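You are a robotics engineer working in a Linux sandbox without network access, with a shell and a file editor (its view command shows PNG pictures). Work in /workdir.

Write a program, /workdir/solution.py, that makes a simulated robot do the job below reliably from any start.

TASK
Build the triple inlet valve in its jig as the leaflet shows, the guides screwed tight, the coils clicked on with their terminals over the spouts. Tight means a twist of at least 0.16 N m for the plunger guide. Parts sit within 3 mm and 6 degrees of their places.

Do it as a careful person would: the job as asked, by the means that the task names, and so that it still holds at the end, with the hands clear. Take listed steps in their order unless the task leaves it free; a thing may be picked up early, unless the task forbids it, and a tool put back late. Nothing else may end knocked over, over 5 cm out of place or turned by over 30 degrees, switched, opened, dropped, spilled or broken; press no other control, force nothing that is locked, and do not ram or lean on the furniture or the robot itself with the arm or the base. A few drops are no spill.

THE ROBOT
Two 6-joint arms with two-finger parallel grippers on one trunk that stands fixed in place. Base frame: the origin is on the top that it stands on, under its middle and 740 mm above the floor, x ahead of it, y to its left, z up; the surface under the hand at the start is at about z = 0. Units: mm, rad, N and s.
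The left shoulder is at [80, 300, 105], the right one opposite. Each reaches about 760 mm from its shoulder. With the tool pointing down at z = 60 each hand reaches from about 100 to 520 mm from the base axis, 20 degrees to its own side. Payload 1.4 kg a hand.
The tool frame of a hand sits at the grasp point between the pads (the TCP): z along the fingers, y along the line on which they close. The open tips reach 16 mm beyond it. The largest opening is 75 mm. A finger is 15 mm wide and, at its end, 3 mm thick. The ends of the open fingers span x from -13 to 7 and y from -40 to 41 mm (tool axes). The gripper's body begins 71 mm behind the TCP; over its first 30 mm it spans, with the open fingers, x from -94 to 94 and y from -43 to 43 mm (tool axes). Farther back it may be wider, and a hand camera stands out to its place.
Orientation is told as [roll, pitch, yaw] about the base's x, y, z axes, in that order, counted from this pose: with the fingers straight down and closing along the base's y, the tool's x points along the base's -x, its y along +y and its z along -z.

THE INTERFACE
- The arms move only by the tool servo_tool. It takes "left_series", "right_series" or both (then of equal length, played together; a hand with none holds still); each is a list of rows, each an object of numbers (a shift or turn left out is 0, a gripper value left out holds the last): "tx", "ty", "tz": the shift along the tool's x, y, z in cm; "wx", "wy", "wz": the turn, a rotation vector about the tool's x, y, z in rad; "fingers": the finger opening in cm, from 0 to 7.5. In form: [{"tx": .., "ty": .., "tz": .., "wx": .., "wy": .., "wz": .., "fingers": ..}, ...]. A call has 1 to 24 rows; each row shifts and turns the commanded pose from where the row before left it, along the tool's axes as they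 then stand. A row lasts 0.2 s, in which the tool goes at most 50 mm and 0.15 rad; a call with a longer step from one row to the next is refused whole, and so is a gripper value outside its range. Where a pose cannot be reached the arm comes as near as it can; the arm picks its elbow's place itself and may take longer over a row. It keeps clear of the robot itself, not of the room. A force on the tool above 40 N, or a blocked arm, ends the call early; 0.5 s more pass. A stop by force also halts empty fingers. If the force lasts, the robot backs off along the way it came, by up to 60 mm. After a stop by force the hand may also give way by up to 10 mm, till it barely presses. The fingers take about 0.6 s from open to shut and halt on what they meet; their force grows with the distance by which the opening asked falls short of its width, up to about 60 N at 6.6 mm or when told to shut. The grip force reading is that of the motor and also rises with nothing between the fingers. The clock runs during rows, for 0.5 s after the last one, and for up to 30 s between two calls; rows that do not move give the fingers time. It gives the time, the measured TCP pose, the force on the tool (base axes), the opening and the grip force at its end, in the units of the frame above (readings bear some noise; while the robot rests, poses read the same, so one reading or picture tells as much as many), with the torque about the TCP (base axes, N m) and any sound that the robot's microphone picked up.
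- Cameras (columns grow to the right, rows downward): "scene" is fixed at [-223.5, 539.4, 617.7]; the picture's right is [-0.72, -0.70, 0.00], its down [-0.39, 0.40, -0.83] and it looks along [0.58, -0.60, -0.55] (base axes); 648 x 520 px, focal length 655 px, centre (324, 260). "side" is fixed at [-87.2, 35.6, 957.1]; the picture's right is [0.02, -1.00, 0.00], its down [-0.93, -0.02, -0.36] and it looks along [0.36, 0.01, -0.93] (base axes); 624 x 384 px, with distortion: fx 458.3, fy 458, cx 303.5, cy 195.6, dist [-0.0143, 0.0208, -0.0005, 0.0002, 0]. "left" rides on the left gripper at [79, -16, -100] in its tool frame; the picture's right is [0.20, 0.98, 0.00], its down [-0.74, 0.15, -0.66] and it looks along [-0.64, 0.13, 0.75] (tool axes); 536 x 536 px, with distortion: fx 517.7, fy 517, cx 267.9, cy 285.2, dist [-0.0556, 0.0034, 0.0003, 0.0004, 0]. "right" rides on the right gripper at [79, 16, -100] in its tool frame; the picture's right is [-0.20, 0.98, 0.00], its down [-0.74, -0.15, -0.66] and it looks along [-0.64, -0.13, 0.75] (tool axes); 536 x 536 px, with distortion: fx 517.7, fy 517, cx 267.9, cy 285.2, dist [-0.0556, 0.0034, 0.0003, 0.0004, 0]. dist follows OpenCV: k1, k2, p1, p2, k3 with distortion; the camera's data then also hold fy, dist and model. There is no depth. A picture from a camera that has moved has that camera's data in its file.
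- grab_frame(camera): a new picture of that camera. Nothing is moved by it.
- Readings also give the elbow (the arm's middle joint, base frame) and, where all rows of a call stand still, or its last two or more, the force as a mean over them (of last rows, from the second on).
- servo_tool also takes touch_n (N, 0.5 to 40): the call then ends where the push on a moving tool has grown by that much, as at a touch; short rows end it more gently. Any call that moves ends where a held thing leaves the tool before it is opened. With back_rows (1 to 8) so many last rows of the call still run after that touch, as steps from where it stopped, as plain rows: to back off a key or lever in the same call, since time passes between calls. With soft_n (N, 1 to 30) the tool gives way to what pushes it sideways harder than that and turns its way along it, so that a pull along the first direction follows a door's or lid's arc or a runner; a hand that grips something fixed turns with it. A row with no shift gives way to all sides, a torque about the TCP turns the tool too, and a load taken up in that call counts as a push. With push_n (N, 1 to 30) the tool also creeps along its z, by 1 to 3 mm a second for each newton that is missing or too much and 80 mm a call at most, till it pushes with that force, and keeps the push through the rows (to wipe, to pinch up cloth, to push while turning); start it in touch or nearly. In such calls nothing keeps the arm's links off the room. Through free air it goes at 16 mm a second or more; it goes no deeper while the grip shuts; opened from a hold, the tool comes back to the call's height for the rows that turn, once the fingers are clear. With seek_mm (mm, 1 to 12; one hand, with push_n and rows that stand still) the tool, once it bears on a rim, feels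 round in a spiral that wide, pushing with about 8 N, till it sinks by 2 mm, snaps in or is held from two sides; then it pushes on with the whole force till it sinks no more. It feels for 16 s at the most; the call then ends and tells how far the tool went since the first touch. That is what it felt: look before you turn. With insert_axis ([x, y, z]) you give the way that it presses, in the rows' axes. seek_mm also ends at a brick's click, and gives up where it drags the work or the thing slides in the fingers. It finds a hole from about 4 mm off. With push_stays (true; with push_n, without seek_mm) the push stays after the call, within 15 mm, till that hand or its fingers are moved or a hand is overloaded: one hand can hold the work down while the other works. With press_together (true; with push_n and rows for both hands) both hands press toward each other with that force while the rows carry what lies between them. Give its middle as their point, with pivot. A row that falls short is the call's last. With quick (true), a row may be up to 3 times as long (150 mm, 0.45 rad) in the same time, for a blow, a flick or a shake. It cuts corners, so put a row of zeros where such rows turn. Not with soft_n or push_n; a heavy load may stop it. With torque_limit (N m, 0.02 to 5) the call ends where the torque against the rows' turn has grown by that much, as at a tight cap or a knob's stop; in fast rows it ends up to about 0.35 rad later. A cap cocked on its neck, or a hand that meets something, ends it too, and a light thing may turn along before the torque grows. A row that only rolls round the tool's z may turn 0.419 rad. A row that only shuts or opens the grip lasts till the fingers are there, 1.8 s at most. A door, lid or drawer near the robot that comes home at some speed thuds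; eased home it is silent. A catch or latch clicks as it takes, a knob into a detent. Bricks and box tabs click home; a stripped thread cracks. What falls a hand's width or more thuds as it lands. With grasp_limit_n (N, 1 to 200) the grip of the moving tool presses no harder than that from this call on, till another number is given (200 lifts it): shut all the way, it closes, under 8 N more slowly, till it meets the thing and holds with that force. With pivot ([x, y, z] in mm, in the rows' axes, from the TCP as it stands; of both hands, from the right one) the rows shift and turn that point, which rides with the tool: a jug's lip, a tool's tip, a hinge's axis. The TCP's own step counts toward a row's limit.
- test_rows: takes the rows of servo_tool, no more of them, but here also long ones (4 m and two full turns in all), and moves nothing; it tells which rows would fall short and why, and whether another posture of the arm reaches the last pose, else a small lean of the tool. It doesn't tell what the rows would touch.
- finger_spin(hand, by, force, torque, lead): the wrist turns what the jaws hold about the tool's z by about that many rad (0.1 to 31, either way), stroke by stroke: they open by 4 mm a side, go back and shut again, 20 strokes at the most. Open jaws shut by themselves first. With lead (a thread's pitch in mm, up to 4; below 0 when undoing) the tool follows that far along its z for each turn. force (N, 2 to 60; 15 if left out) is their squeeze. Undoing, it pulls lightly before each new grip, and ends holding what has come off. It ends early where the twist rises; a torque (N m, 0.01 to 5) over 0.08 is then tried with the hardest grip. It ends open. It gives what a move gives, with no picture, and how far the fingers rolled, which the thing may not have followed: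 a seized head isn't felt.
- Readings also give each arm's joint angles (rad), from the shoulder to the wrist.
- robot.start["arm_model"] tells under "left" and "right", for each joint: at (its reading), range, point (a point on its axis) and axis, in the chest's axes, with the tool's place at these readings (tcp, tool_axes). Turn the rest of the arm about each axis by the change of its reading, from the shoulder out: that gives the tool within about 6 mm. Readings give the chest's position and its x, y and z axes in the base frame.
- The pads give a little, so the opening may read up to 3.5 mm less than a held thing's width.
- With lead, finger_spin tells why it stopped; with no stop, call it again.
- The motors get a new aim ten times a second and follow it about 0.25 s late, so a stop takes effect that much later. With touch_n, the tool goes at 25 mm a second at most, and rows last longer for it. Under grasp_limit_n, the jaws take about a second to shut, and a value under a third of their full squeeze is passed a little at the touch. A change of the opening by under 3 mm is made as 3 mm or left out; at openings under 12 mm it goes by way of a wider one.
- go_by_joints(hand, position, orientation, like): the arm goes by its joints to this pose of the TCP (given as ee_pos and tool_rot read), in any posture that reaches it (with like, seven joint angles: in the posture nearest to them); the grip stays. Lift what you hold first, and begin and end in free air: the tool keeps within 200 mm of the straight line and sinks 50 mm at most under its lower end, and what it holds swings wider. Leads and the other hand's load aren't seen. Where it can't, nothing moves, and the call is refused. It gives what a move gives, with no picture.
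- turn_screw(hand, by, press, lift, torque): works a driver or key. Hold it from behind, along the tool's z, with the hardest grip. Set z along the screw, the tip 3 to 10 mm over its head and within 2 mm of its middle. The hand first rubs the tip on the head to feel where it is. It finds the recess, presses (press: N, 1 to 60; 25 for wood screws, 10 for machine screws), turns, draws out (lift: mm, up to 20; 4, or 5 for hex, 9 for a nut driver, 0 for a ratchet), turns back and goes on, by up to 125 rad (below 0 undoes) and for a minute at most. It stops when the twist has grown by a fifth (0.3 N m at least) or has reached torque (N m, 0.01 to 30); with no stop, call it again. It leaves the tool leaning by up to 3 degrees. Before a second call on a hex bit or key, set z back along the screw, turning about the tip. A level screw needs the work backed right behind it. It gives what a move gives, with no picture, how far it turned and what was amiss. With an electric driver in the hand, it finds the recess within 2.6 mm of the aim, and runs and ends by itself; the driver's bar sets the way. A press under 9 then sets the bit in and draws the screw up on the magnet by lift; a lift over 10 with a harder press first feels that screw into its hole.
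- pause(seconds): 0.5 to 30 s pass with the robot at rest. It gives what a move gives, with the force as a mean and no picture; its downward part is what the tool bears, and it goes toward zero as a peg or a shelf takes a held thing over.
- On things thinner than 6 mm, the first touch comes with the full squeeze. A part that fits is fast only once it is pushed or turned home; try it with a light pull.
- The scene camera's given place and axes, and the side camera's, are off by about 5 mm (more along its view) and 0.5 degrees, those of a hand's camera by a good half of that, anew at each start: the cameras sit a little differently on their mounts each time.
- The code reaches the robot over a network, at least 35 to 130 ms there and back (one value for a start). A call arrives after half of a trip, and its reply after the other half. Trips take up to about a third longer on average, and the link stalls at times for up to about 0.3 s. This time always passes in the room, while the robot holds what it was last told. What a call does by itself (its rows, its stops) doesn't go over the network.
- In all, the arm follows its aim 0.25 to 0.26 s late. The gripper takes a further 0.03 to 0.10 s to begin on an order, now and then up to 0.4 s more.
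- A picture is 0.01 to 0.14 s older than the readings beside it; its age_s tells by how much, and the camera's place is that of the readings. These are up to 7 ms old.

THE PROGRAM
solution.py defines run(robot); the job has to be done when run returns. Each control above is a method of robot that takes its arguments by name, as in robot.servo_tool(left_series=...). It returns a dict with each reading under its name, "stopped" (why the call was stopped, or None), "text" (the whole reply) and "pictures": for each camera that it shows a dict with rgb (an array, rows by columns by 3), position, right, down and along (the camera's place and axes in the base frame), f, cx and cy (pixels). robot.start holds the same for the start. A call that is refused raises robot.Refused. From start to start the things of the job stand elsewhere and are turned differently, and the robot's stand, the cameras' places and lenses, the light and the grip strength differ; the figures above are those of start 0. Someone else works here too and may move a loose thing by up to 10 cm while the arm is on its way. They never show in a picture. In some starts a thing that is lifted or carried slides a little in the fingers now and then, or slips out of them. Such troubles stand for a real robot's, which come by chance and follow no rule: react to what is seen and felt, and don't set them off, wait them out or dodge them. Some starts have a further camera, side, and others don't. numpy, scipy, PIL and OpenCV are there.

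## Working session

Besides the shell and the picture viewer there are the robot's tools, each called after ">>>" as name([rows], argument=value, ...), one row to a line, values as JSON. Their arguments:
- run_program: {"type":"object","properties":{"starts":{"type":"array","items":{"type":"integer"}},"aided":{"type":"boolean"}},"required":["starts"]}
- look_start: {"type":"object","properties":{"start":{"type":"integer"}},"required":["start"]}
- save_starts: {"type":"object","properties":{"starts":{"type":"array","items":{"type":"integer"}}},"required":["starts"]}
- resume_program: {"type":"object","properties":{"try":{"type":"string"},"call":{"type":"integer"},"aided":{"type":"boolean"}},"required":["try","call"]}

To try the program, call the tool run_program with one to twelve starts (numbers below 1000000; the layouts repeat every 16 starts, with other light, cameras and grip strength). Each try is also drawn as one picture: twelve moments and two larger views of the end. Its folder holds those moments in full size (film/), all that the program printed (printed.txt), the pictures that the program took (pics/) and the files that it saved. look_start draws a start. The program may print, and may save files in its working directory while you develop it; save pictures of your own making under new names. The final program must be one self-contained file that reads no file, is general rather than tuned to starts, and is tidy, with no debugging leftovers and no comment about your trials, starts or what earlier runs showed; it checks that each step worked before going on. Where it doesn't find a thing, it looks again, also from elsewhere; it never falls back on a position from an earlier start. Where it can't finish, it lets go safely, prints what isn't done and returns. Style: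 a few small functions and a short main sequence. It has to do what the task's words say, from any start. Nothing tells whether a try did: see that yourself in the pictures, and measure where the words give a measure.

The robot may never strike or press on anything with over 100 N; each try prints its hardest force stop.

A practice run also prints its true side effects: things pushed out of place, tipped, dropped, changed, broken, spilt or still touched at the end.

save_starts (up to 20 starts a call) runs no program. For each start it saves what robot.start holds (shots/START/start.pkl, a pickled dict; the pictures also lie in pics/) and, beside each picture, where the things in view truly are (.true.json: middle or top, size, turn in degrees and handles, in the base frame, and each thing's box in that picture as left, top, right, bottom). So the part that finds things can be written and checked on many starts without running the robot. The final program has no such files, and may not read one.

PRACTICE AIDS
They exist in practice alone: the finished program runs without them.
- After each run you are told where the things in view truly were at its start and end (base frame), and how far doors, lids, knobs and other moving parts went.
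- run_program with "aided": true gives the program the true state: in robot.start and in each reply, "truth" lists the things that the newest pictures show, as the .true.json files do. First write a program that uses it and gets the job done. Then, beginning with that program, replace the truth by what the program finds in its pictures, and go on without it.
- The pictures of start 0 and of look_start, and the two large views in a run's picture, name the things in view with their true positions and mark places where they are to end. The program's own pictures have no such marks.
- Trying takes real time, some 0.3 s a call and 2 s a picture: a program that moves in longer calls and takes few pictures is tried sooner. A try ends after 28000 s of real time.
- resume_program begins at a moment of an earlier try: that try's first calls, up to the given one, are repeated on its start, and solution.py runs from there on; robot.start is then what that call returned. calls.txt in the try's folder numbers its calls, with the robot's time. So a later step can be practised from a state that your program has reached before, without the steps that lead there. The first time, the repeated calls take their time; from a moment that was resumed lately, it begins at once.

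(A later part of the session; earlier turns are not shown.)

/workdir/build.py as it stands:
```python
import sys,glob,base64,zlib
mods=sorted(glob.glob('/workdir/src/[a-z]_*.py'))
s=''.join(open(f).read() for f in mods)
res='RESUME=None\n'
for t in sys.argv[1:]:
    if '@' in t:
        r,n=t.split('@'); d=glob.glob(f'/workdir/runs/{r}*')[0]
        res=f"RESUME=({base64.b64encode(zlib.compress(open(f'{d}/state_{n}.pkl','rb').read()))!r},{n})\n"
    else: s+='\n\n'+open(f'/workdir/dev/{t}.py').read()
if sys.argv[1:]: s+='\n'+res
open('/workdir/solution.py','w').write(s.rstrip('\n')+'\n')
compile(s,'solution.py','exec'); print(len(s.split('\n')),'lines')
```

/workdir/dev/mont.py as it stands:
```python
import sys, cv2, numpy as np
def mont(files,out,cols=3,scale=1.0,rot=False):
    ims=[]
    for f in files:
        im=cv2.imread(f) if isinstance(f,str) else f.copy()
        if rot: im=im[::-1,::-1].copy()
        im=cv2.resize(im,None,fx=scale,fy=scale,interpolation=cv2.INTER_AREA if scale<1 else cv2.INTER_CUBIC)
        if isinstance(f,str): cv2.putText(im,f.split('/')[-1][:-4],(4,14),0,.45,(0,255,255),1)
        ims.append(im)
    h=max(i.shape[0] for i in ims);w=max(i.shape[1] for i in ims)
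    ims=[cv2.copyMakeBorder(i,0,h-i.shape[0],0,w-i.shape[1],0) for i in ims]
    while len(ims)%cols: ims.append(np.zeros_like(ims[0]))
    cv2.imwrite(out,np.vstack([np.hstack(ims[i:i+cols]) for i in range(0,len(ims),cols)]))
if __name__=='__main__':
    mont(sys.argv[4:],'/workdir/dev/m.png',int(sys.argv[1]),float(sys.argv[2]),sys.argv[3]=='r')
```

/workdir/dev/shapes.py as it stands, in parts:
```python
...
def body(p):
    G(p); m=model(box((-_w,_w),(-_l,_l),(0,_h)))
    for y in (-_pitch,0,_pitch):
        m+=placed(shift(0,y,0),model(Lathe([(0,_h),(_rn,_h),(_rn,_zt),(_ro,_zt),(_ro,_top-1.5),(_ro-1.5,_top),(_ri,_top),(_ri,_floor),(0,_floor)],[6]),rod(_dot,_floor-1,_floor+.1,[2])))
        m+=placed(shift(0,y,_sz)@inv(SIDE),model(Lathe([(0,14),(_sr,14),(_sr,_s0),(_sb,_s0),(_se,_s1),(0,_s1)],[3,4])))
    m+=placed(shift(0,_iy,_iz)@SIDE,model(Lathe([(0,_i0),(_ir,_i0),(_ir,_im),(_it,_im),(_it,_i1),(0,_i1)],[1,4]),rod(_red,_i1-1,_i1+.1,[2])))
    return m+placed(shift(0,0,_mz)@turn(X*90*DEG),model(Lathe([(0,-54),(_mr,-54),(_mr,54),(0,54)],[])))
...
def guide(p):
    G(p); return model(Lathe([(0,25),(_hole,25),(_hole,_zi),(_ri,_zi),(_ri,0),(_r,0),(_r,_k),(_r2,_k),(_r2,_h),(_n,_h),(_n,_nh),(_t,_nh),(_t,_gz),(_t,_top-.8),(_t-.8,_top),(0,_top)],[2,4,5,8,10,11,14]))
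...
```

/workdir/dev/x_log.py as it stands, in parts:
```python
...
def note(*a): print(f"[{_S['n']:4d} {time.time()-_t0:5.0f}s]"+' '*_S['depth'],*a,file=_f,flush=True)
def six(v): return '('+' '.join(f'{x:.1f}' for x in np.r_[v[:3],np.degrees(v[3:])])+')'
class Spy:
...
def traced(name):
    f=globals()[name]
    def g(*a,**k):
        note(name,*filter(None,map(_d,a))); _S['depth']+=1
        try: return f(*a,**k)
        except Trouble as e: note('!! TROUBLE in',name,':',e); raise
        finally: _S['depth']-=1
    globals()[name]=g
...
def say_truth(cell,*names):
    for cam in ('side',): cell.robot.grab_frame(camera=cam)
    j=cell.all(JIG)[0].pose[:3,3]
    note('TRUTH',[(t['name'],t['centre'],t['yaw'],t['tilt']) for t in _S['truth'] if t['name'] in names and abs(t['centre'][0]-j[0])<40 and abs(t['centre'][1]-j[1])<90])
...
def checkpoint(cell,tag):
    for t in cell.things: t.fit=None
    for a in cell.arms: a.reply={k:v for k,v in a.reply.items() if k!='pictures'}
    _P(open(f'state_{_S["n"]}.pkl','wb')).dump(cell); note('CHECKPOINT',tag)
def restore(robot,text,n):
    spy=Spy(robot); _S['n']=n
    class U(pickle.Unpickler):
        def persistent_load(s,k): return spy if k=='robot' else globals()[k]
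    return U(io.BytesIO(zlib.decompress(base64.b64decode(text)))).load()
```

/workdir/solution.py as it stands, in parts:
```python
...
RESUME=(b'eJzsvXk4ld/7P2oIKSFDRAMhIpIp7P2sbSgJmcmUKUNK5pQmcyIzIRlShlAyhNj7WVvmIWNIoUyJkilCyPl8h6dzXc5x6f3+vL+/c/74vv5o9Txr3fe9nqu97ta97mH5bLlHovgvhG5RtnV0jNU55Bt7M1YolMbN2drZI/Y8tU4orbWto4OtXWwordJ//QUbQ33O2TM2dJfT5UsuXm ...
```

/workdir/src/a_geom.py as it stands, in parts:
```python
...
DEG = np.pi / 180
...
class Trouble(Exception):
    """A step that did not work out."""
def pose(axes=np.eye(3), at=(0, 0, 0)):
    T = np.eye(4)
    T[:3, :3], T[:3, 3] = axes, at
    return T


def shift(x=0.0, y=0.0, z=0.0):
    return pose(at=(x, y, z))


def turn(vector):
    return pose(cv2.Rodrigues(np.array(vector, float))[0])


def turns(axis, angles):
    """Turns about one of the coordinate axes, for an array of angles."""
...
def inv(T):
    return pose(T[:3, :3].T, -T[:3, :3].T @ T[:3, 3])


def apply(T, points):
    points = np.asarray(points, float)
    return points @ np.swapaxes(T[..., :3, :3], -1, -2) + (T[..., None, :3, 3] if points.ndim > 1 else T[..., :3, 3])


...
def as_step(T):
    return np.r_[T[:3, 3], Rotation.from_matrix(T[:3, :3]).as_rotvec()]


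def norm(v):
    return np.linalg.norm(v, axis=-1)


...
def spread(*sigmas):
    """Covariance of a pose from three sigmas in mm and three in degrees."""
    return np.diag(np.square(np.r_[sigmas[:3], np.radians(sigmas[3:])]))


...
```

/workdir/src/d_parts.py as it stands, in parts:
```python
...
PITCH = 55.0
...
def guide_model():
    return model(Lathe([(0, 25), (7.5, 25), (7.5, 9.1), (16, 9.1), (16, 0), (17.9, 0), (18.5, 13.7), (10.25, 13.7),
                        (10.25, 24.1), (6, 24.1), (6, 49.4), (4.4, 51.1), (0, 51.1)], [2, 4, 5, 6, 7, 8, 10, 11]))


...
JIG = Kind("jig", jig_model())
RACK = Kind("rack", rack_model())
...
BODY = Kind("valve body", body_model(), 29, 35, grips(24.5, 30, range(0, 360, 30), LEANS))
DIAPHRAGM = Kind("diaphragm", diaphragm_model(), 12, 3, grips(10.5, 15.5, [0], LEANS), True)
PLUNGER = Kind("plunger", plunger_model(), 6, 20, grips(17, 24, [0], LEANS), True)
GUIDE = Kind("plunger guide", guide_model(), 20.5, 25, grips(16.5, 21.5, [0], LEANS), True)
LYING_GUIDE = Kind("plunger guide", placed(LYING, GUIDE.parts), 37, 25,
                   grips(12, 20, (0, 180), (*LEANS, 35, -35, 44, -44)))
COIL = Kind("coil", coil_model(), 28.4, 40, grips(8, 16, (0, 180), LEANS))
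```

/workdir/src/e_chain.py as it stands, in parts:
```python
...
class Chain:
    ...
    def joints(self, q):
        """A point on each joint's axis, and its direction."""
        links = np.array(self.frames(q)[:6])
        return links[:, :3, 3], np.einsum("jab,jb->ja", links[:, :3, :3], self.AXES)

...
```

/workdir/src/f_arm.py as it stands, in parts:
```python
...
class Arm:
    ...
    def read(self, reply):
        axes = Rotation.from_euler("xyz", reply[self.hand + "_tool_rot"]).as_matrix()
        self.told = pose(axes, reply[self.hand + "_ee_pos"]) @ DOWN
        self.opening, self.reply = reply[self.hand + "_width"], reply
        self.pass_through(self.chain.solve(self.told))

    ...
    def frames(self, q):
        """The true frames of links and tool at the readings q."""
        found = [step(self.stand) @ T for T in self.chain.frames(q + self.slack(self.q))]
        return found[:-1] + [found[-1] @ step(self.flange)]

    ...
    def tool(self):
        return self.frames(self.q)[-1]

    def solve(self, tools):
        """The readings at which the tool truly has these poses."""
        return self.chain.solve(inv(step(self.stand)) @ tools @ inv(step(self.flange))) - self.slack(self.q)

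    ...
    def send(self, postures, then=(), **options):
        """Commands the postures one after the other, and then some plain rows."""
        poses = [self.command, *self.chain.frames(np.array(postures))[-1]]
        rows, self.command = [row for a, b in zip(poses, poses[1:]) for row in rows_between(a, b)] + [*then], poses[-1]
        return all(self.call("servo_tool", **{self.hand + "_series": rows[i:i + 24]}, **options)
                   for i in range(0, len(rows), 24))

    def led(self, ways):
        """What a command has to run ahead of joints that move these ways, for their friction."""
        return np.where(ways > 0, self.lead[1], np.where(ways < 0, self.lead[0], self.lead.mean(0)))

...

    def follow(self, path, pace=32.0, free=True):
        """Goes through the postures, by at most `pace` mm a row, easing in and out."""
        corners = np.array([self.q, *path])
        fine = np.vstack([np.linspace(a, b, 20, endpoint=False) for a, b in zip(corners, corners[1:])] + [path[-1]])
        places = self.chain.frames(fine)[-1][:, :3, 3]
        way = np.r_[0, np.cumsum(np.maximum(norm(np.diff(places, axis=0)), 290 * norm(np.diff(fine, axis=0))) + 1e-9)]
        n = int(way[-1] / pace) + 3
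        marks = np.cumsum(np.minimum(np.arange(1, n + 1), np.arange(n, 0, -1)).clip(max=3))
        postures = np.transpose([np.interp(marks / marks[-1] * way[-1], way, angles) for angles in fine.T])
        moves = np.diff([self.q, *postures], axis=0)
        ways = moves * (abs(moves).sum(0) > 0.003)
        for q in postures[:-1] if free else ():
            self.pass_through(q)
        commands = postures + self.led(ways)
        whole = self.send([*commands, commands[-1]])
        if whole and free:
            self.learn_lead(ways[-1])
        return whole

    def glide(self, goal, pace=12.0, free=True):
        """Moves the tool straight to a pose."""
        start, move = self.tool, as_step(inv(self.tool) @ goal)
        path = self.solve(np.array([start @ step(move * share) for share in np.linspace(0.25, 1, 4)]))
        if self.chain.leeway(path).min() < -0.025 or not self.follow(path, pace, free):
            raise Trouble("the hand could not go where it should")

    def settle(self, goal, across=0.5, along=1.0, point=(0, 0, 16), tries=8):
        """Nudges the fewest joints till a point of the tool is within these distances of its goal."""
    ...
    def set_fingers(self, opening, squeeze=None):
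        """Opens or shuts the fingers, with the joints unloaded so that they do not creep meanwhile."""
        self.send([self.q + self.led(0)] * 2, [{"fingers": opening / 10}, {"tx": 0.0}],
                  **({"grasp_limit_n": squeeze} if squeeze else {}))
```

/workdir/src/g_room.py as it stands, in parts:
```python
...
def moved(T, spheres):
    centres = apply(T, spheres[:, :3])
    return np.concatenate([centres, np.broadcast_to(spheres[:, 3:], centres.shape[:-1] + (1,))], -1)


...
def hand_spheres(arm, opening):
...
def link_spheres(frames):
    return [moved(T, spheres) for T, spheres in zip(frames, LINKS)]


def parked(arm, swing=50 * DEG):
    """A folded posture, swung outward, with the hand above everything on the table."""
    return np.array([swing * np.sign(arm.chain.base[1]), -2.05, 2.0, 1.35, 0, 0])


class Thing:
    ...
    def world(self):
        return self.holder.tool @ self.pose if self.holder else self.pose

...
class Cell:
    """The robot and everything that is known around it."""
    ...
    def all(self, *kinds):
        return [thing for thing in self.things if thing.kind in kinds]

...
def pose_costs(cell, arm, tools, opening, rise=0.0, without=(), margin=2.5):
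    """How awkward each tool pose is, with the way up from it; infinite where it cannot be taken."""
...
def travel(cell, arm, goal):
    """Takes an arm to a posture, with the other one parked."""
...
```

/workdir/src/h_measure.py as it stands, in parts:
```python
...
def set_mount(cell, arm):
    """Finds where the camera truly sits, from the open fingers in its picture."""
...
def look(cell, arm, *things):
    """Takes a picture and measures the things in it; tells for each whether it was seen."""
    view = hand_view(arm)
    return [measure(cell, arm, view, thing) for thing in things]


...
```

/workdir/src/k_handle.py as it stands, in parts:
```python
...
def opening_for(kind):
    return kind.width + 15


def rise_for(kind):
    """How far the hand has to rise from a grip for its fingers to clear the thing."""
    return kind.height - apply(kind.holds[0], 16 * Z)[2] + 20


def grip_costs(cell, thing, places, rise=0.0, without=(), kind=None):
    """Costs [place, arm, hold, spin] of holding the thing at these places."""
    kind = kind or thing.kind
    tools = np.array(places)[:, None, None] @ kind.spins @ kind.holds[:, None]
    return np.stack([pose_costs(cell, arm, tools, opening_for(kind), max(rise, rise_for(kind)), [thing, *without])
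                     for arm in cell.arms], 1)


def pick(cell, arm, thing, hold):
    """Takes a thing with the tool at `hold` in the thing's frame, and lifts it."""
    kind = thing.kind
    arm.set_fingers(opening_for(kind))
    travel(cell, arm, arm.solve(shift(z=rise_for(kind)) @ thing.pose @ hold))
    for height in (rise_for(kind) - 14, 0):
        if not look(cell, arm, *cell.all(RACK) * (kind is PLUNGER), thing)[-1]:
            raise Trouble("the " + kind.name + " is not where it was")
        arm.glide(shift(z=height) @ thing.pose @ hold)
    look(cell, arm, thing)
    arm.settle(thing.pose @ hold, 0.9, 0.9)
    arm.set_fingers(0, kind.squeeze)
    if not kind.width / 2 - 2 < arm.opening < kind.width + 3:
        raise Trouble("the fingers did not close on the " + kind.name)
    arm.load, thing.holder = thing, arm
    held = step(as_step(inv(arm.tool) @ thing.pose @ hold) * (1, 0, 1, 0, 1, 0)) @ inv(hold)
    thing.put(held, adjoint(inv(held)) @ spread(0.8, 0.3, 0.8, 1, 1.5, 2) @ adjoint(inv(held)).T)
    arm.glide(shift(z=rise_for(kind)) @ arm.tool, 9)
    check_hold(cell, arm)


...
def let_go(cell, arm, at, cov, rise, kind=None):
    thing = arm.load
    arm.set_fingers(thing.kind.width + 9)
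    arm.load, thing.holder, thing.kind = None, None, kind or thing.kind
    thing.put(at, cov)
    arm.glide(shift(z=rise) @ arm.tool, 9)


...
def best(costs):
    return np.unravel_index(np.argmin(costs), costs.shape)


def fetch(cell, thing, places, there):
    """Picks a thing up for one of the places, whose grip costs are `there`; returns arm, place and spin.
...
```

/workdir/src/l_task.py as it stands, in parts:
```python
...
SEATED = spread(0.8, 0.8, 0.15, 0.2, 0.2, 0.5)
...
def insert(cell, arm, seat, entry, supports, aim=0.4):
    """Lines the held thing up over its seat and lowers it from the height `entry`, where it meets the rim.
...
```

```bash
cd /workdir && python3 - <<'E'
p='src/k_handle.py'; s=open(p).read()
i=s.index("def pick("); j=s.index("    arm.load, thing.holder = thing, arm")
s=s[:i]+'''def reach_for(cell, arm, thing, hold):
    """Brings the open fingers down round a thing, to `hold` in the thing's frame."""
    kind = thing.kind
    arm.set_fingers(opening_for(kind))
    travel(cell, arm, arm.solve(shift(z=rise_for(kind)) @ thing.pose @ hold))
    for height in (rise_for(kind) - 14, 0):
        if not look(cell, arm, *neighbours(cell, thing), thing)[-1]:
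            raise Trouble("the " + kind.name + " is not where it was")
        arm.glide(shift(z=height) @ thing.pose @ hold)


def neighbours(cell, thing):
    """The large things next to a thing, which help to measure it."""
    return [t for t in cell.all(JIG, RACK, BODY) if t is not thing and norm(t.middle - thing.middle) < t.kind.size + 10]


def grip(cell, arm, thing, hold, within=0.9):
    look(cell, arm, *neighbours(cell, thing), thing)
    arm.settle(thing.pose @ hold, within, within)
    arm.set_fingers(0, thing.kind.squeeze)
    if not thing.kind.width / 2 - 2 < arm.opening < thing.kind.width + 3:
        raise Trouble("the fingers did not close on the " + thing.kind.name)


def pick(cell, arm, thing, hold):
    kind = thing.kind
    reach_for(cell, arm, thing, hold)
    grip(cell, arm, thing, hold)
'''+s[j:]
open(p,'w').write(s)
p='src/d_parts.py'; s=open(p).read()
s=s.replace("guide_model(), 20.5, 25,","guide_model(), 20.5, 35,").replace("28.4, 40,","28.8, 55,")
open(p,'w').write(s)
p='src/f_arm.py'; s=open(p).read()
s=s.replace("def follow(self, path, pace=32.0, free=True):","def follow(self, path, pace=32.0, free=True, **options):").replace("self.send([*commands, commands[-1]])","self.send([*commands, commands[-1]], **options)")
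open(p,'w').write(s)
E
cat >> src/l_task.py <<'E'
THREAD_START, THREAD_END, THREAD_PITCH = 32.2, 26.0, 2.0
TIGHT = 0.4  # N m as read: the 0.16 that is asked for, the wrist's friction and a reserve


def stroke_spins(cell, arm, guide):
    """The longest clockwise run of spins through which the upright hand can turn a guide."""
    tools = guide.pose @ GUIDE.spins @ GUIDE.holds[0]
    order = np.argsort(arm.solve(tools)[:, 5])
    able = pose_costs(cell, arm, tools[order], GUIDE.width + 9, without=[guide], margin=1.5) < 9
    return max((list(run) for ok, run in itertools.groupby(order, dict(zip(order, able)).get) if ok), key=len, default=[])


def swing(arm, guide, angles, lead=0.0, **options):
    """Turns the upright hand about a guide's axis; with a lead it follows the thread and bears on it."""
    sink = np.array([shift(z=lead * ((angle - angles[0]) / (2 * np.pi) - 0.6)) for angle in angles])
    return arm.follow(arm.solve(guide.pose @ sink @ turns(Z, angles) @ GUIDE.holds[0]), free=not lead, **options)


def spin_of(arm, guide, angles):
    """The angle by which the hand stands turned about a guide, within a run of angles."""
    T, middle = inv(guide.pose) @ arm.tool @ inv(GUIDE.holds[0]), np.mean(angles)
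    return middle + (np.arctan2(T[1, 0], T[0, 0]) - middle + np.pi) % (2 * np.pi) - np.pi


def tighten(arm, guide, angles):
    """Turns on in small steps with the hardest grip; tells whether the twist was reached."""
    for angle in np.arange(spin_of(arm, guide, angles), angles[-1], -2.5 * DEG)[1:24]:
        swing(arm, guide, np.array([angle]), THREAD_PITCH, grasp_limit_n=200)
        if arm.reply[arm.hand + "_torque"][2] > TIGHT:
            return True
    return False


def screw_on(cell, guide, body):
    """Runs a guide down its thread, stroke by stroke, and tightens it."""
    runs = [stroke_spins(cell, arm, guide) for arm in cell.arms]
    side = int(len(runs[1]) > len(runs[0]))
    arm, spins = cell.arms[side], runs[side]
    costs = grip_costs(cell, guide, [guide.pose])[0, side][:, spins]
    if len(spins) < 4 or np.isinf(costs.min()):
        raise Trouble("no room to turn the plunger guide")
    hold, first = best(costs + 0.05 * np.arange(len(spins)))
    angles = np.unwrap(np.array(spins) * 15 * DEG)
    reach_for(cell, arm, guide, turn(Z * angles[first]) @ GUIDE.holds[hold])
    for _ in range(10 + 120 // len(spins)):
        arm.set_fingers(GUIDE.width + 9)
        swing(arm, guide, np.linspace(spin_of(arm, guide, angles), angles[0], 16), pace=42)
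        grip(cell, arm, guide, turn(Z * angles[0]) @ GUIDE.holds[0], 1.1)
        height = offset_from(guide, body.pose)[1]
        near_end = height + THREAD_PITCH * (angles[-1] - angles[0]) / (2 * np.pi) < THREAD_END + 1
        whole = swing(arm, guide, angles, THREAD_PITCH, pace=20 if near_end else 42, torque_limit=0.15)
        sunk = min(THREAD_PITCH * (angles[0] - spin_of(arm, guide, angles)) / (2 * np.pi), height - THREAD_END)
        guide.put(guide.pose @ shift(z=-sunk), spread(0.7, 0.7, 0.4, 0.2, 0.2, 0.5))
        if not whole and height - sunk < THREAD_END + 1.5 and tighten(arm, guide, angles):
            arm.set_fingers(GUIDE.width + 9)
            arm.glide(shift(z=rise_for(GUIDE)) @ guide.pose @ turn(Z * spin_of(arm, guide, angles)) @ GUIDE.holds[hold], 9)
            return
    raise Trouble("the plunger guide does not become tight")


E
cat > dev/x_m3.py <<'E'
_off=offset_from
def offset_from(thing,seat):
    r=_off(thing,seat); note('   offset',(thing.world-seat)[:3,3]); return r
_swing=swing
def swing(arm,guide,angles,*a,**k):
    r=_swing(arm,guide,angles,*a,**k); note('   swing',np.degrees(angles[[0,-1]]).round(),r,'tq',arm.reply[arm.hand+'_torque'],'F',arm.reply[arm.hand+'_force'],arm.opening,six(as_step(inv(guide.pose)@arm.tool@inv(GUIDE.holds[0])))); return r
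traced('insert'); traced('screw_on'); traced('tighten')
def put(cell,thing,seat,entry,supports):
    arm,_,spin=fetch(cell,thing,[seat()],grip_costs(cell,thing,[seat()],entry+14,supports))
    insert(cell,arm,lambda:seat()@spin,entry,supports); return arm,spin
def run(robot):
  try:
    cell=restore(robot,*RESUME); jig=cell.all(JIG)[0]; body=cell.all(BODY)[0]
    arm=cell.arms[1]; g=arm.load
    let_go(cell,arm,body.pose@shift(0,-PITCH,32.2),SEATED,rise_for(GUIDE)); cell.things.remove(cell.all(PLUNGER)[0]); cell.things.remove(cell.all(DIAPHRAGM)[0])
    screw_on(cell,g,body); say_truth(cell,'plunger guide','valve body'); checkpoint(cell,'tight')
    g.put(body.pose@shift(0,-PITCH,26),SEATED)
    c=min(cell.all(COIL),key=lambda c:norm(c.middle-jig.middle))
    arm,_=put(cell,c,lambda:pose(body.pose[:3,:3],apply(g.pose,(0,0,24.1+3))),24,[jig,body,g]); checkpoint(cell,'coil on'); say_truth(cell,'coil','valve body')
    K=np.array([80,80,80,20,10,10.]); D=[]
    for f in (0,4,8,12,16,20,24,28):
        T=arm.chain.frames(arm.q)[-1]; P,ax=arm.chain.joints(arm.q); tau=np.cross(ax,c.world[:3,3]-P)@(-Z*f)/1000
        arm.send([arm.q+arm.led(0)+tau/K]*3); note(f,'F',arm.reply[arm.hand+'_force'],arm.reply[arm.hand+'_torque'],(c.world-g.pose)[:3,3],arm.opening)
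        T=arm.chain.frames(arm.q)[-1]; P,ax=arm.chain.joints(arm.q); J=np.vstack([np.cross(ax,T[:3,3]-P).T/1000,ax.T])
        note('    lag',1000*(arm.chain.solve(arm.command)-arm.q),'tau',J.T@np.r_[arm.reply[arm.hand+'_force'],arm.reply[arm.hand+'_torque']])
    say_truth(cell,'coil','valve body')
  except Exception: note(traceback.format_exc())
  checkpoint(cell,'end')
E
python3 build.py x_log x_m3 015@498
```

```text
1311 lines
```

>>> resume_program(try="015_start9", call=498, aided=true)

```text
start 9: the program ran to its end; ended at 1102 s after 95 calls; force stops 0; side effects: wj coil2 is still touched; picture: runs/018_start9/film.png
truly, at the start (base frame, mm): valve body middle [456.0, 186.0, 17.0], turned -20.0 degrees; diaphragm middle [199.0, 27.0, 10.0], turned -116.0 degrees; plunger middle [275.0, -165.0, 20.0], turned -90.0 degrees; diaphragm middle [383.0, -58.0, 10.0], turned 122.0 degrees; plunger middle [315.0, -165.0, 20.0], turned -90.0 degrees; diaphragm middle [418.0, 9.0, 10.0], turned -103.0 degrees; plunger middle [355.0, -165.0, 20.0], turned -90.0 degrees; plunger guide middle [262.0, -380.0, 14.0], turned -96.0 degrees; coil middle [76.0, -64.0, 12.0], turned -6.0 degrees; plunger guide middle [439.0, -102.0, 14.0], turned -127.0 degrees; coil middle [179.0, -197.0, 12.0], turned 88.0 degrees; plunger guide middle [377.0, -281.0, 14.0], turned 129.0 degrees; coil middle [465.0, -164.0, 12.0], turned 1.0 degrees; leaflet middle [646.0, -111.0, 133.0], turned -97.0 degrees
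truly, at the end (base frame, mm): valve body middle [304.0, -1.0, 25.0], turned -91.0 degrees; diaphragm middle [305.0, -1.0, 43.0], turned -119.0 degrees; plunger middle [308.0, 31.0, 33.0], turned 125.0 degrees; diaphragm middle [305.0, 55.0, 43.0], turned -134.0 degrees; plunger middle [305.0, 55.0, 59.0], turned -30.0 degrees; plunger guide middle [275.0, 269.0, 26.0], turned -75.0 degrees; coil middle [76.0, -64.0, 12.0], turned -6.0 degrees; plunger guide middle [308.0, -410.0, 26.0], turned 95.0 degrees; coil middle [179.0, -197.0, 12.0], turned 88.0 degrees; plunger guide middle [304.0, -56.0, 60.0], turned -138.0 degrees; coil middle [298.0, -55.0, 71.0], turned -90.0 degrees; leaflet middle [646.0, -111.0, 133.0], turned -97.0 degrees
```

```bash
cd /workdir && grep -v "see jig\|see valve" runs/018_start9/log.txt | cut -c1-230 | sed 's/  */ /g'
```

```text
[ 499 2s] fingers 29.5 -> 29.2 0.0 crept [0.29 0.3 0.51]
[ 500 3s] glide [299. -54. 128.] err (-0.3 0.8 -0.8 0.0 -0.0 0.0) F [-3.2, -2.6, -1.3]
[ 500 3s] screw_on plunger guide@[299. -54. 66.] valve body@[298. 1. 24.]
[ 501 4s] fingers 35.5 -> 35.2 0.1 crept [0.37 0.32 0.61]
[ 503 6s] see plunger g ok s=0.60 (0.2 0.2 0.4 -0.1 0.0 0.0)
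[ 504 7s] glide [300. -55. 114.] err (-0.4 0.7 0.6 0.0 -0.0 0.1) F [0.9, 1.5, 0.1]
[ 505 8s] see plunger g ok s=0.60 (-0.4 -0.0 0.1 -0.1 0.0 -0.0)
[ 506 9s] glide [299. -55. 73.] err (-0.5 -0.5 1.3 0.2 -0.2 0.1) F [-0.3, 1.7, 2.1]
[ 507 10s] fingers 29.5 -> 30.2 0.1 crept [0.23 0.25 0.28]
[ 508 11s] swing [ 90. 165.] True tq [-0.05, 0.01, -0.04] F [1.1, 3.4, 0.1] 30.2 (-1.1 1.6 0.4 -0.1 -0.3 165.0)
[ 509 12s] see plunger g ok s=0.61 (-0.1 -0.4 -0.1 0.0 -0.0 -0.0)
[ 510 13s] settle (-1.0 2.0 0.4 0.2 -0.1 -0.0) -> (0.0 -0.3 0.4 0.0 0.1 0.3) 1
[ 511 15s] fingers 0 -> 19.6 33.9 crept [ 0.06 -0.13 0.03]
[ 511 15s] offset [ 0.13 -55.43 32.02]
[ 513 31s] swing [165. -75.] True tq [-0.18, 0.04, 0.05] F [4.2, 4.1, 2.7] 19.0 (-1.5 -0.5 -0.5 0.1 -0.3 -74.3)
[ 514 32s] fingers 29.5 -> 29.9 0.0 crept [-0.05 -0.05 -0.1 ]
[ 516 36s] swing [-74. 165.] True tq [-0.01, 0.02, -0.04] F [1.5, 3.0, 0.6] 29.9 (0.8 -0.9 0.7 0.0 -0.2 164.3)
[ 517 37s] see plunger g ok s=0.57 (1.1 -1.6 0.1 0.1 0.0 -0.0)
[ 517 37s] settle (-0.0 0.6 0.9 0.1 0.0 -0.7) -> (-0.0 0.6 0.9 0.1 0.0 -0.7) 0
[ 518 39s] fingers 0 -> 19.9 33.2 crept [-0.19 -0.33 -0.01]
[ 518 39s] offset [ -0.32 -55.65 30.52]
[ 520 54s] swing [165. -75.] True tq [-0.1, 0.03, 0.07] F [2.8, 1.8, 1.9] 19.9 (-1.9 1.5 -0.4 0.1 -0.1 -74.0)
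[ 521 55s] fingers 29.5 -> 29.9 0.0 crept [-0.02 -0.02 0. ]
[ 523 59s] swing [-74. 165.] True tq [-0.02, 0.04, -0.03] F [1.2, 2.8, 0.0] 29.9 (1.2 -0.1 0.1 0.3 -0.2 164.9)
[ 524 61s] see plunger g ok s=0.58 (0.8 -0.4 0.5 -0.0 0.0 0.0)
[ 524 61s] settle (0.8 0.1 0.1 0.2 0.2 -0.1) -> (0.8 0.1 0.1 0.2 0.2 -0.1) 0
[ 525 62s] fingers 0 -> 20.2 29.7 crept [-1.38 0.6 -0.26]
[ 525 62s] offset [ -0.64 -55.43 29.17]
[ 527 77s] swing [165. -75.] True tq [-0.04, 0.11, 0.05] F [3.1, 1.9, 2.0] 20.0 (-2.6 2.4 -1.3 0.0 0.0 -74.2)
[ 528 78s] fingers 29.5 -> 30.0 0.1 crept [-0.41 0.22 -0. ]
[ 530 82s] swing [-74. 165.] True tq [-0.03, 0.0, -0.01] F [2.5, 3.1, 1.1] 30.0 (1.3 0.1 0.4 0.3 -0.2 164.6)
[ 531 83s] see plunger g ok s=0.58 (-0.0 -0.1 0.5 -0.1 0.0 -0.0)
[ 534 85s] settle (1.6 0.1 0.4 0.2 0.2 -0.4) -> (-0.4 -0.2 -0.1 -0.0 0.4 -0.3) 3
[ 535 87s] fingers 0 -> 19.0 30.0 crept [-0.3 0.51 0.01]
[ 535 87s] offset [ -0.71 -55.46 27.91]
[ 538 109s] swing [165. -75.] True tq [-0.01, 0.03, 0.08] F [1.1, 0.1, 0.9] 19.0 (-1.9 1.8 -1.3 0.6 0.0 -74.0)
[ 539 110s] fingers 29.5 -> 29.0 0.1 crept [-0.07 0.01 0.2 ]
[ 541 115s] swing [-74. 165.] True tq [-0.04, 0.06, -0.02] F [1.3, 3.0, 0.8] 29.0 (0.2 -1.1 0.9 0.2 -0.4 164.5)
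[ 542 116s] see plunger g ok s=0.60 (0.2 -0.3 0.6 -0.1 -0.0 0.0)
[ 544 118s] settle (0.4 -1.1 0.9 0.3 0.1 -0.5) -> (-0.6 0.7 0.5 0.5 0.4 0.4) 2
[ 545 119s] fingers 0 -> 19.9 29.9 crept [-0.3 -0.05 -0.06]
[ 545 119s] offset [ -0.65 -55.4 26.64]
[ 547 135s] >> servo_tool {'torque_limit': 0.15} stopped in row 13 (right hand): the torque grew by the amount asked; the commanded pose is now the measured one stopped in row 13 (right hand): the torque grew by the amount a
[ 547 135s] swing [165. -75.] False tq [0.01, 0.0, -0.08] F [-1.3, -1.3, 0.1] 19.0 (0.4 1.9 -0.2 0.2 -0.5 25.2)
[ 547 135s] tighten right plunger guide@[300. -56. 59.]
[ 548 136s] swing [23. 23.] True tq [0.04, -0.08, 0.2] F [3.0, 2.8, 5.9] 18.7 (0.7 1.2 0.3 0.1 -0.4 24.1)
[ 549 138s] swing [20. 20.] True tq [-0.1, -0.02, 0.34] F [1.2, 3.0, 3.8] 18.7 (0.7 1.1 0.4 0.1 -0.5 22.5)
[ 550 140s] swing [18. 18.] True tq [-0.11, 0.01, 0.34] F [2.3, 1.7, 4.0] 18.7 (0.7 1.0 0.4 0.2 -0.6 19.8)
[ 551 142s] swing [15. 15.] True tq [-0.22, 0.01, 0.41] F [1.7, 4.0, 4.4] 18.7 (1.2 0.5 0.3 0.2 -0.7 17.6)
[ 552 143s] fingers 29.5 -> 29.8 0.0 crept [ 0.51 0.45 -0.08]
[ 553 145s] glide [299. -56. 122.] err (1.3 -1.2 -3.3 -0.2 0.5 -0.2) F [-0.1, -1.3, -1.2]
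[ 554 145s] TRUTH [('valve body', [303.0, 0.0, 25.0], -91.0, 0), ('plunger guide', [304.0, -55.0, 60.0], -138.0, 0)]
[ 554 145s] CHECKPOINT tight
[ 555 147s] fingers 43.8 -> 43.7 0.1 crept [ 0.47 -0.21 -0.29]
[ 558 150s] see coil ok s=0.70 (-0.4 0.1 0.1 -0.1 -0.1 0.1)
[ 559 151s] glide [214. -11. 47.] err (-0.3 -1.6 -2.0 -0.2 0.1 -0.1) F [0.5, 0.2, 1.3]
[ 560 152s] see coil ok s=0.68 (0.1 0.3 0.1 0.0 -0.1 0.1)
[ 561 153s] glide [214. -11. 25.] err (-0.2 -0.9 -0.8 -0.2 0.1 -0.1) F [0.6, -0.2, 1.5]
[ 562 153s] see coil ok s=0.68 (0.2 -0.0 -0.4 0.3 -0.1 0.0)
[ 562 153s] settle (-0.1 -0.8 -0.8 -0.4 0.0 -0.1) -> (-0.1 -0.8 -0.8 -0.4 0.0 -0.1) 0
[ 563 155s] fingers 0 -> 28.7 50.1 crept [0.05 0.09 0.19]
[ 564 157s] glide [214. -11. 60.] err (-0.9 -1.3 -3.3 -0.1 0.1 -0.1) F [-0.1, 0.3, -3.7]
[ 565 158s] see coil* ok s=0.67 (1.1 -0.2 -0.6 0.2 -0.5 -0.3)
[ 565 158s] insert right 24
[ 568 165s] see coil* ok s=0.63 (0.5 -0.1 -0.5 0.1 -0.0 0.0)
[ 568 165s] see plunger g ok s=0.54 (-0.5 0.0 -0.2 -0.0 -0.0 -0.0)
[ 569 167s] glide [298. -55. 113.] err (0.6 -1.2 -2.3 -0.1 0.1 -0.3) F [3.0, 2.8, 0.7]
[ 570 168s] see coil* ok s=0.64 (0.2 -0.0 -0.3 0.1 0.1 -0.0)
[ 570 168s] see plunger g ok s=0.49 (0.8 -0.3 -0.1 0.0 -0.0 0.0)
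[ 570 168s] offset [-0.11 -1.04 25.65]
[ 574 173s] settle (-0.1 -1.0 -0.8 0.0 0.2 -0.5) -> (0.0 -0.3 0.6 0.3 0.0 -1.2) 4
[ 575 174s] see coil* ok s=0.65 (0.2 -0.0 -0.2 0.1 0.0 0.0)
[ 575 174s] see plunger g ok s=0.50 (0.2 0.1 -0.8 0.0 -0.0 -0.0)
[ 575 174s] offset [ 0.33 -0.47 27.05]
[ 577 176s] settle (0.3 -0.5 0.5 0.4 0.1 -1.1) -> (0.0 -0.3 0.6 0.4 0.2 -1.0) 2
[ 578 177s] see coil* ok s=0.64 (0.1 -0.0 -0.2 0.1 0.1 0.0)
[ 578 177s] see plunger g ok s=0.51 (0.4 -0.4 -0.4 0.0 -0.0 -0.0)
[ 578 177s] offset [-0.04 -0.03 27.08]
[ 579 179s] glide [298. -55. 106.] err (0.0 -0.0 -1.7 -0.0 0.6 -0.4) F [0.5, 0.0, 0.9]
[ 579 179s] offset [-0.21 -0.07 19.26]
[ 580 181s] glide [298. -55. 98.] err (-0.7 -0.1 0.4 -0.1 0.1 -0.1) F [2.5, 0.9, 1.0]
[ 580 181s] offset [-0.69 -0.12 13.36]
[ 581 183s] glide [298. -55. 90.] err (-0.8 -0.3 -0.6 -0.1 0.1 -0.1) F [0.6, 1.1, 0.7]
[ 581 183s] offset [-0.79 -0.39 4.36]
[ 582 185s] glide [298. -55. 85.] err (-0.4 -0.3 -1.2 -0.1 0.0 0.0) F [-0.2, -0.3, 1.5]
[ 582 185s] offset [-0.45 -0.32 -1.25]
[ 583 186s] see coil* ok s=0.63 (-0.4 0.1 0.3 0.1 0.3 0.0)
[ 583 186s] see plunger g ok s=0.52 (-0.1 -0.1 -0.3 0.0 -0.0 -0.0)
[ 583 186s] offset [-0.25 -0.26 -1.27]
[ 583 186s] CHECKPOINT coil on
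[ 584 187s] TRUTH [('valve body', [303.0, -1.0, 25.0], -91.0, 0), ('coil', [298.0, -56.0, 72.0], -90.0, 1)]
[ 585 189s] 0 F [-1.0, -0.5, 0.7] [0.0, -0.02, 0.01] [-0.29 -0.36 26.04] 28.7
[ 585 189s] lag [-1.76 -3.86 2.92 -5.02 -2.97 -3.43] tau [ 0.13 -0.22 0.11 0.25 0.05 -0.03]
[ 586 190s] 4 F [2.1, 0.8, 4.1] [-0.02, 0.0, 0.0] [-0.11 -0.68 25.74] 28.7
[ 586 190s] lag [-1.31 12.37 12.78 -5.16 -4.63 -2.5 ] tau [-0.32 -1.36 -1.54 -0.46 -0.13 0.03]
[ 587 191s] 8 F [-0.6, -0.4, 7.7] [0.03, 0.02, 0.0] [-0.2 -0.78 25.23] 28.7
[ 587 191s] lag [ -0.75 26.52 26.29 -8.99 -12.29 0.5 ] tau [ 0.05 -2.49 -1.67 0.24 0.12 -0.02]
[ 588 193s] 12 F [1.5, 1.7, 11.4] [0.04, 0.0, 0.01] [-0.31 -0.89 24.73] 28.7
[ 588 193s] lag [ -0.97 44.57 35.63 -9.13 -15.6 -0.88] tau [ 0.06 -3.77 -3.4 -0.48 0.15 0.06]
[ 589 195s] >> servo_tool {} None heard: snap
[ 589 195s] 16 F [-1.3, -1.6, 14.0] [0.25, -0.16, 0.07] [ 0.03 -0.79 23.43] 28.7
[ 589 195s] lag [ -0.69 57.06 49.07 -10.81 -18.12 -0.17] tau [-0. -4.78 -3.11 0.34 0.14 -0.11]
[ 590 197s] 20 F [-1.0, -0.7, 17.1] [0.21, -0.11, 0.06] [-0.31 -0.78 23.04] 28.7
[ 590 197s] lag [ -1.33 79.96 55.58 -10.87 -23.39 0.47] tau [ 0.13 -5.74 -4.03 0.22 0.24 -0.08]
[ 591 199s] 24 F [0.6, -1.5, 22.1] [0.16, -0.07, 0.02] [-1.02 -0.97 22.22] 28.7
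[ 591 199s] lag [ -2.45 92.92 70.05 -15.97 -25.8 0.25] tau [-0.49 -7.3 -5.33 0.18 -0.02 -0.09]
[ 592 201s] 28 F [0.9, 0.4, 25.7] [0.24, -0.09, -0.01] [-2.11 -1.91 20.9 ] 28.7
[ 592 201s] lag [ -0.86 107.49 81.3 -21.01 -30.55 3.31] tau [-0.13 -8.53 -6.65 -0.19 0.24 0.03]
[ 593 202s] TRUTH [('valve body', [304.0, -1.0, 25.0], -91.0, 0), ('coil', [298.0, -55.0, 71.0], -90.0, 1)]
[ 593 202s] CHECKPOINT end
```

```bash
cd /workdir && cat > dev/t8.py <<'E'
from lib import *
from types import SimpleNamespace as NS
for st in range(16):
    s=pickle.load(open(f'/workdir/shots/{st}/start.pkl','rb')); c=Cell(NS(start=s))
    T={(t['name'],*t['centre']):t for f in glob.glob(f'/workdir/shots/{st}/pics/*.true.json') for t in (lambda j:j if isinstance(j,list) else j.get('things',j))(json.load(open(f)))}
    lf=[t for t in T.values() if t['name']=='leaflet']
    print(st,s['left_ee_pos'],s['right_ee_pos'],list(s['pictures']),np.round(s['pictures']['scene']['position']),np.round(s['pictures']['scene']['along'],2),[(t['centre'],t['yaw']) for t in lf])
a=c.arms[0]
for q in ([0,-2.05,2.0,1.35,0,0],[0,-2.05,1.6,1.5,0,0],[0,-1.9,1.5,1.55,0,0]):
    F=a.frames(np.array(q)); H=moved(F[-1],hand_spheres(a,75)); A=np.vstack([H,*link_spheres(F)[1:]]); cam=F[-1]@a.mount
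    print(F[-1][:3,3],'reach',(np.hypot(*(A[:,:2]-a.chain.base[:2]).T)+A[:,3]).max(),'back',(A[:,0]-A[:,3]).min(),'low',(H[:,2]-H[:,3]).min(),'cam',cam[:3,3],cam[:3,2])
print(a.chain.low,a.chain.high)
E
python3 dev/t8.py
```

```text
0 [396.0, 295.8, 112.9] [396.9, -295.2, 119.5] ['scene', 'right', 'left', 'side'] [-224.  539.  618.] [ 0.58 -0.6  -0.55] [([601.0, -79.0, 133.0], -91.0)]
1 [396.4, 295.6, 113.3] [398.3, -295.2, 119.3] ['scene', 'right', 'left', 'side'] [-240.  624.  609.] [ 0.53 -0.62 -0.58] [([569.0, 158.0, 133.0], -82.0)]
2 [398.2, 294.8, 120.1] [399.1, -295.2, 119.8] ['scene', 'right', 'left', 'side'] [ -26. -420.  924.] [ 0.28  0.46 -0.84] [([619.0, 65.0, 133.0], -91.0)]
3 [396.3, 295.2, 113.4] [397.3, -295.7, 119.4] ['scene', 'right', 'left', 'side'] [-53. 443. 971.] [ 0.25 -0.42 -0.87] [([623.0, -166.0, 133.0], -86.0)]
4 [397.1, 295.1, 115.8] [394.4, -296.1, 123.4] ['scene', 'right', 'left', 'side'] [-70. 522. 763.] [ 0.38 -0.66 -0.65] [([612.0, -110.0, 133.0], -97.0)]
5 [397.8, 295.1, 119.2] [397.4, -295.9, 119.0] ['scene', 'right', 'left', 'side'] [-205.  636.  631.] [ 0.51 -0.65 -0.56] [([632.0, 80.0, 133.0], -92.0)]
6 [393.5, 295.0, 112.9] [397.1, -295.6, 119.4] ['scene', 'right', 'left', 'side'] [  -0.  702. 1209.] [ 0.22 -0.48 -0.85] [([641.0, -58.0, 133.0], -98.0)]
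7 [391.9, 295.2, 113.2] [396.6, -295.8, 119.0] ['scene', 'right', 'left', 'side'] [-654. -957. 1154.] [ 0.56  0.56 -0.62] [([635.0, -176.0, 133.0], -93.0)]
8 [304.4, 295.8, 132.9] [397.8, -295.7, 120.7] ['scene', 'right', 'left', 'side'] [-170. -343.  960.] [ 0.29  0.49 -0.82] [([466.0, 283.0, 133.0], -91.0)]
9 [396.0, 295.1, 112.9] [396.4, -295.4, 119.5] ['scene', 'right', 'left', 'side'] [ 74. 359. 862.] [ 0.32 -0.48 -0.82] [([646.0, -111.0, 133.0], -97.0)]
10 [396.6, 294.6, 112.0] [396.2, -295.5, 119.3] ['scene', 'right', 'left', 'side'] [-96. 462. 763.] [ 0.4  -0.57 -0.72] [([661.0, -29.0, 133.0], -87.0)]
11 [397.6, 294.7, 122.8] [396.8, -295.3, 119.7] ['scene', 'right', 'left', 'side'] [-200.  406.  820.] [ 0.5  -0.46 -0.74] [([642.0, 5.0, 133.0], -86.0)]
12 [395.9, 295.7, 112.7] [397.8, -295.4, 118.8] ['scene', 'right', 'left', 'side'] [624. 410. 827.] [-0.33 -0.5  -0.8 ] [([626.0, -30.0, 133.0], -100.0)]
13 [393.0, 295.7, 109.5] [398.3, -295.2, 124.7] ['scene', 'right', 'left', 'side'] [ -24.  647. 1189.] [ 0.25 -0.5  -0.83] [([618.0, -20.0, 133.0], -94.0)]
14 [395.8, 295.0, 112.6] [397.2, -295.1, 119.4] ['scene', 'right', 'left', 'side'] [-126. -434.  846.] [ 0.33  0.63 -0.7 ] [([554.0, 214.0, 133.0], -91.0)]
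15 [395.1, 294.9, 113.4] [397.3, -295.7, 119.1] ['scene', 'right', 'left', 'side'] [643. 394. 892.] [-0.32 -0.42 -0.85] [([629.0, 52.0, 133.0], -91.0)]
[232.24 299.87 108.38] reach 250.15970527348213 back -93.62583192035414 low 91.21339505691171 cam [129.5  283.92 183.57] [ 0.82  0.13 -0.55]
[266.96 299.87 218.48] reach 261.39256583668487 back -93.62583192035414 low 201.24445883118318 cam [148.81 283.92 265.91] [ 0.93  0.13 -0.33]
[285.13 299.87 215.58] reach 288.80477429813146 back -57.249998891602885 low 198.2480417863436 cam [172.31 283.92 274.56] [ 0.89  0.13 -0.43]
[-3.02 -3.11 -0.21 -1.3  -1.54 -2.06] [2.58 0.49 2.81 1.78 1.54 2.06]
```

```bash
cd /workdir && cat > dev/x_m4.py <<'E'
def run(robot):
    cell=Cell(robot); L=[]
    for arm in cell.arms: set_mount(cell,arm)
    for arm in cell.arms: arm.follow([parked(arm,0)])
    for sw in (-30,15,105,50):
        for arm in cell.arms: arm.follow([parked(arm,sw*DEG)],42)
        R={c:robot.grab_frame(camera=c) for c in robot.start['pictures']}
        L.append(dict(q=[a.q for a in cell.arms],mount=[a.mount for a in cell.arms],pics={c:r['pictures'][c] for c,r in R.items()},truth=[t for r in R.values() for t in r.get('truth',[])]))
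    pickle.dump((dict(robot.start),L),open('data.pkl','wb'))
E
python3 build.py x_log x_m4
```

```text
1292 lines
```

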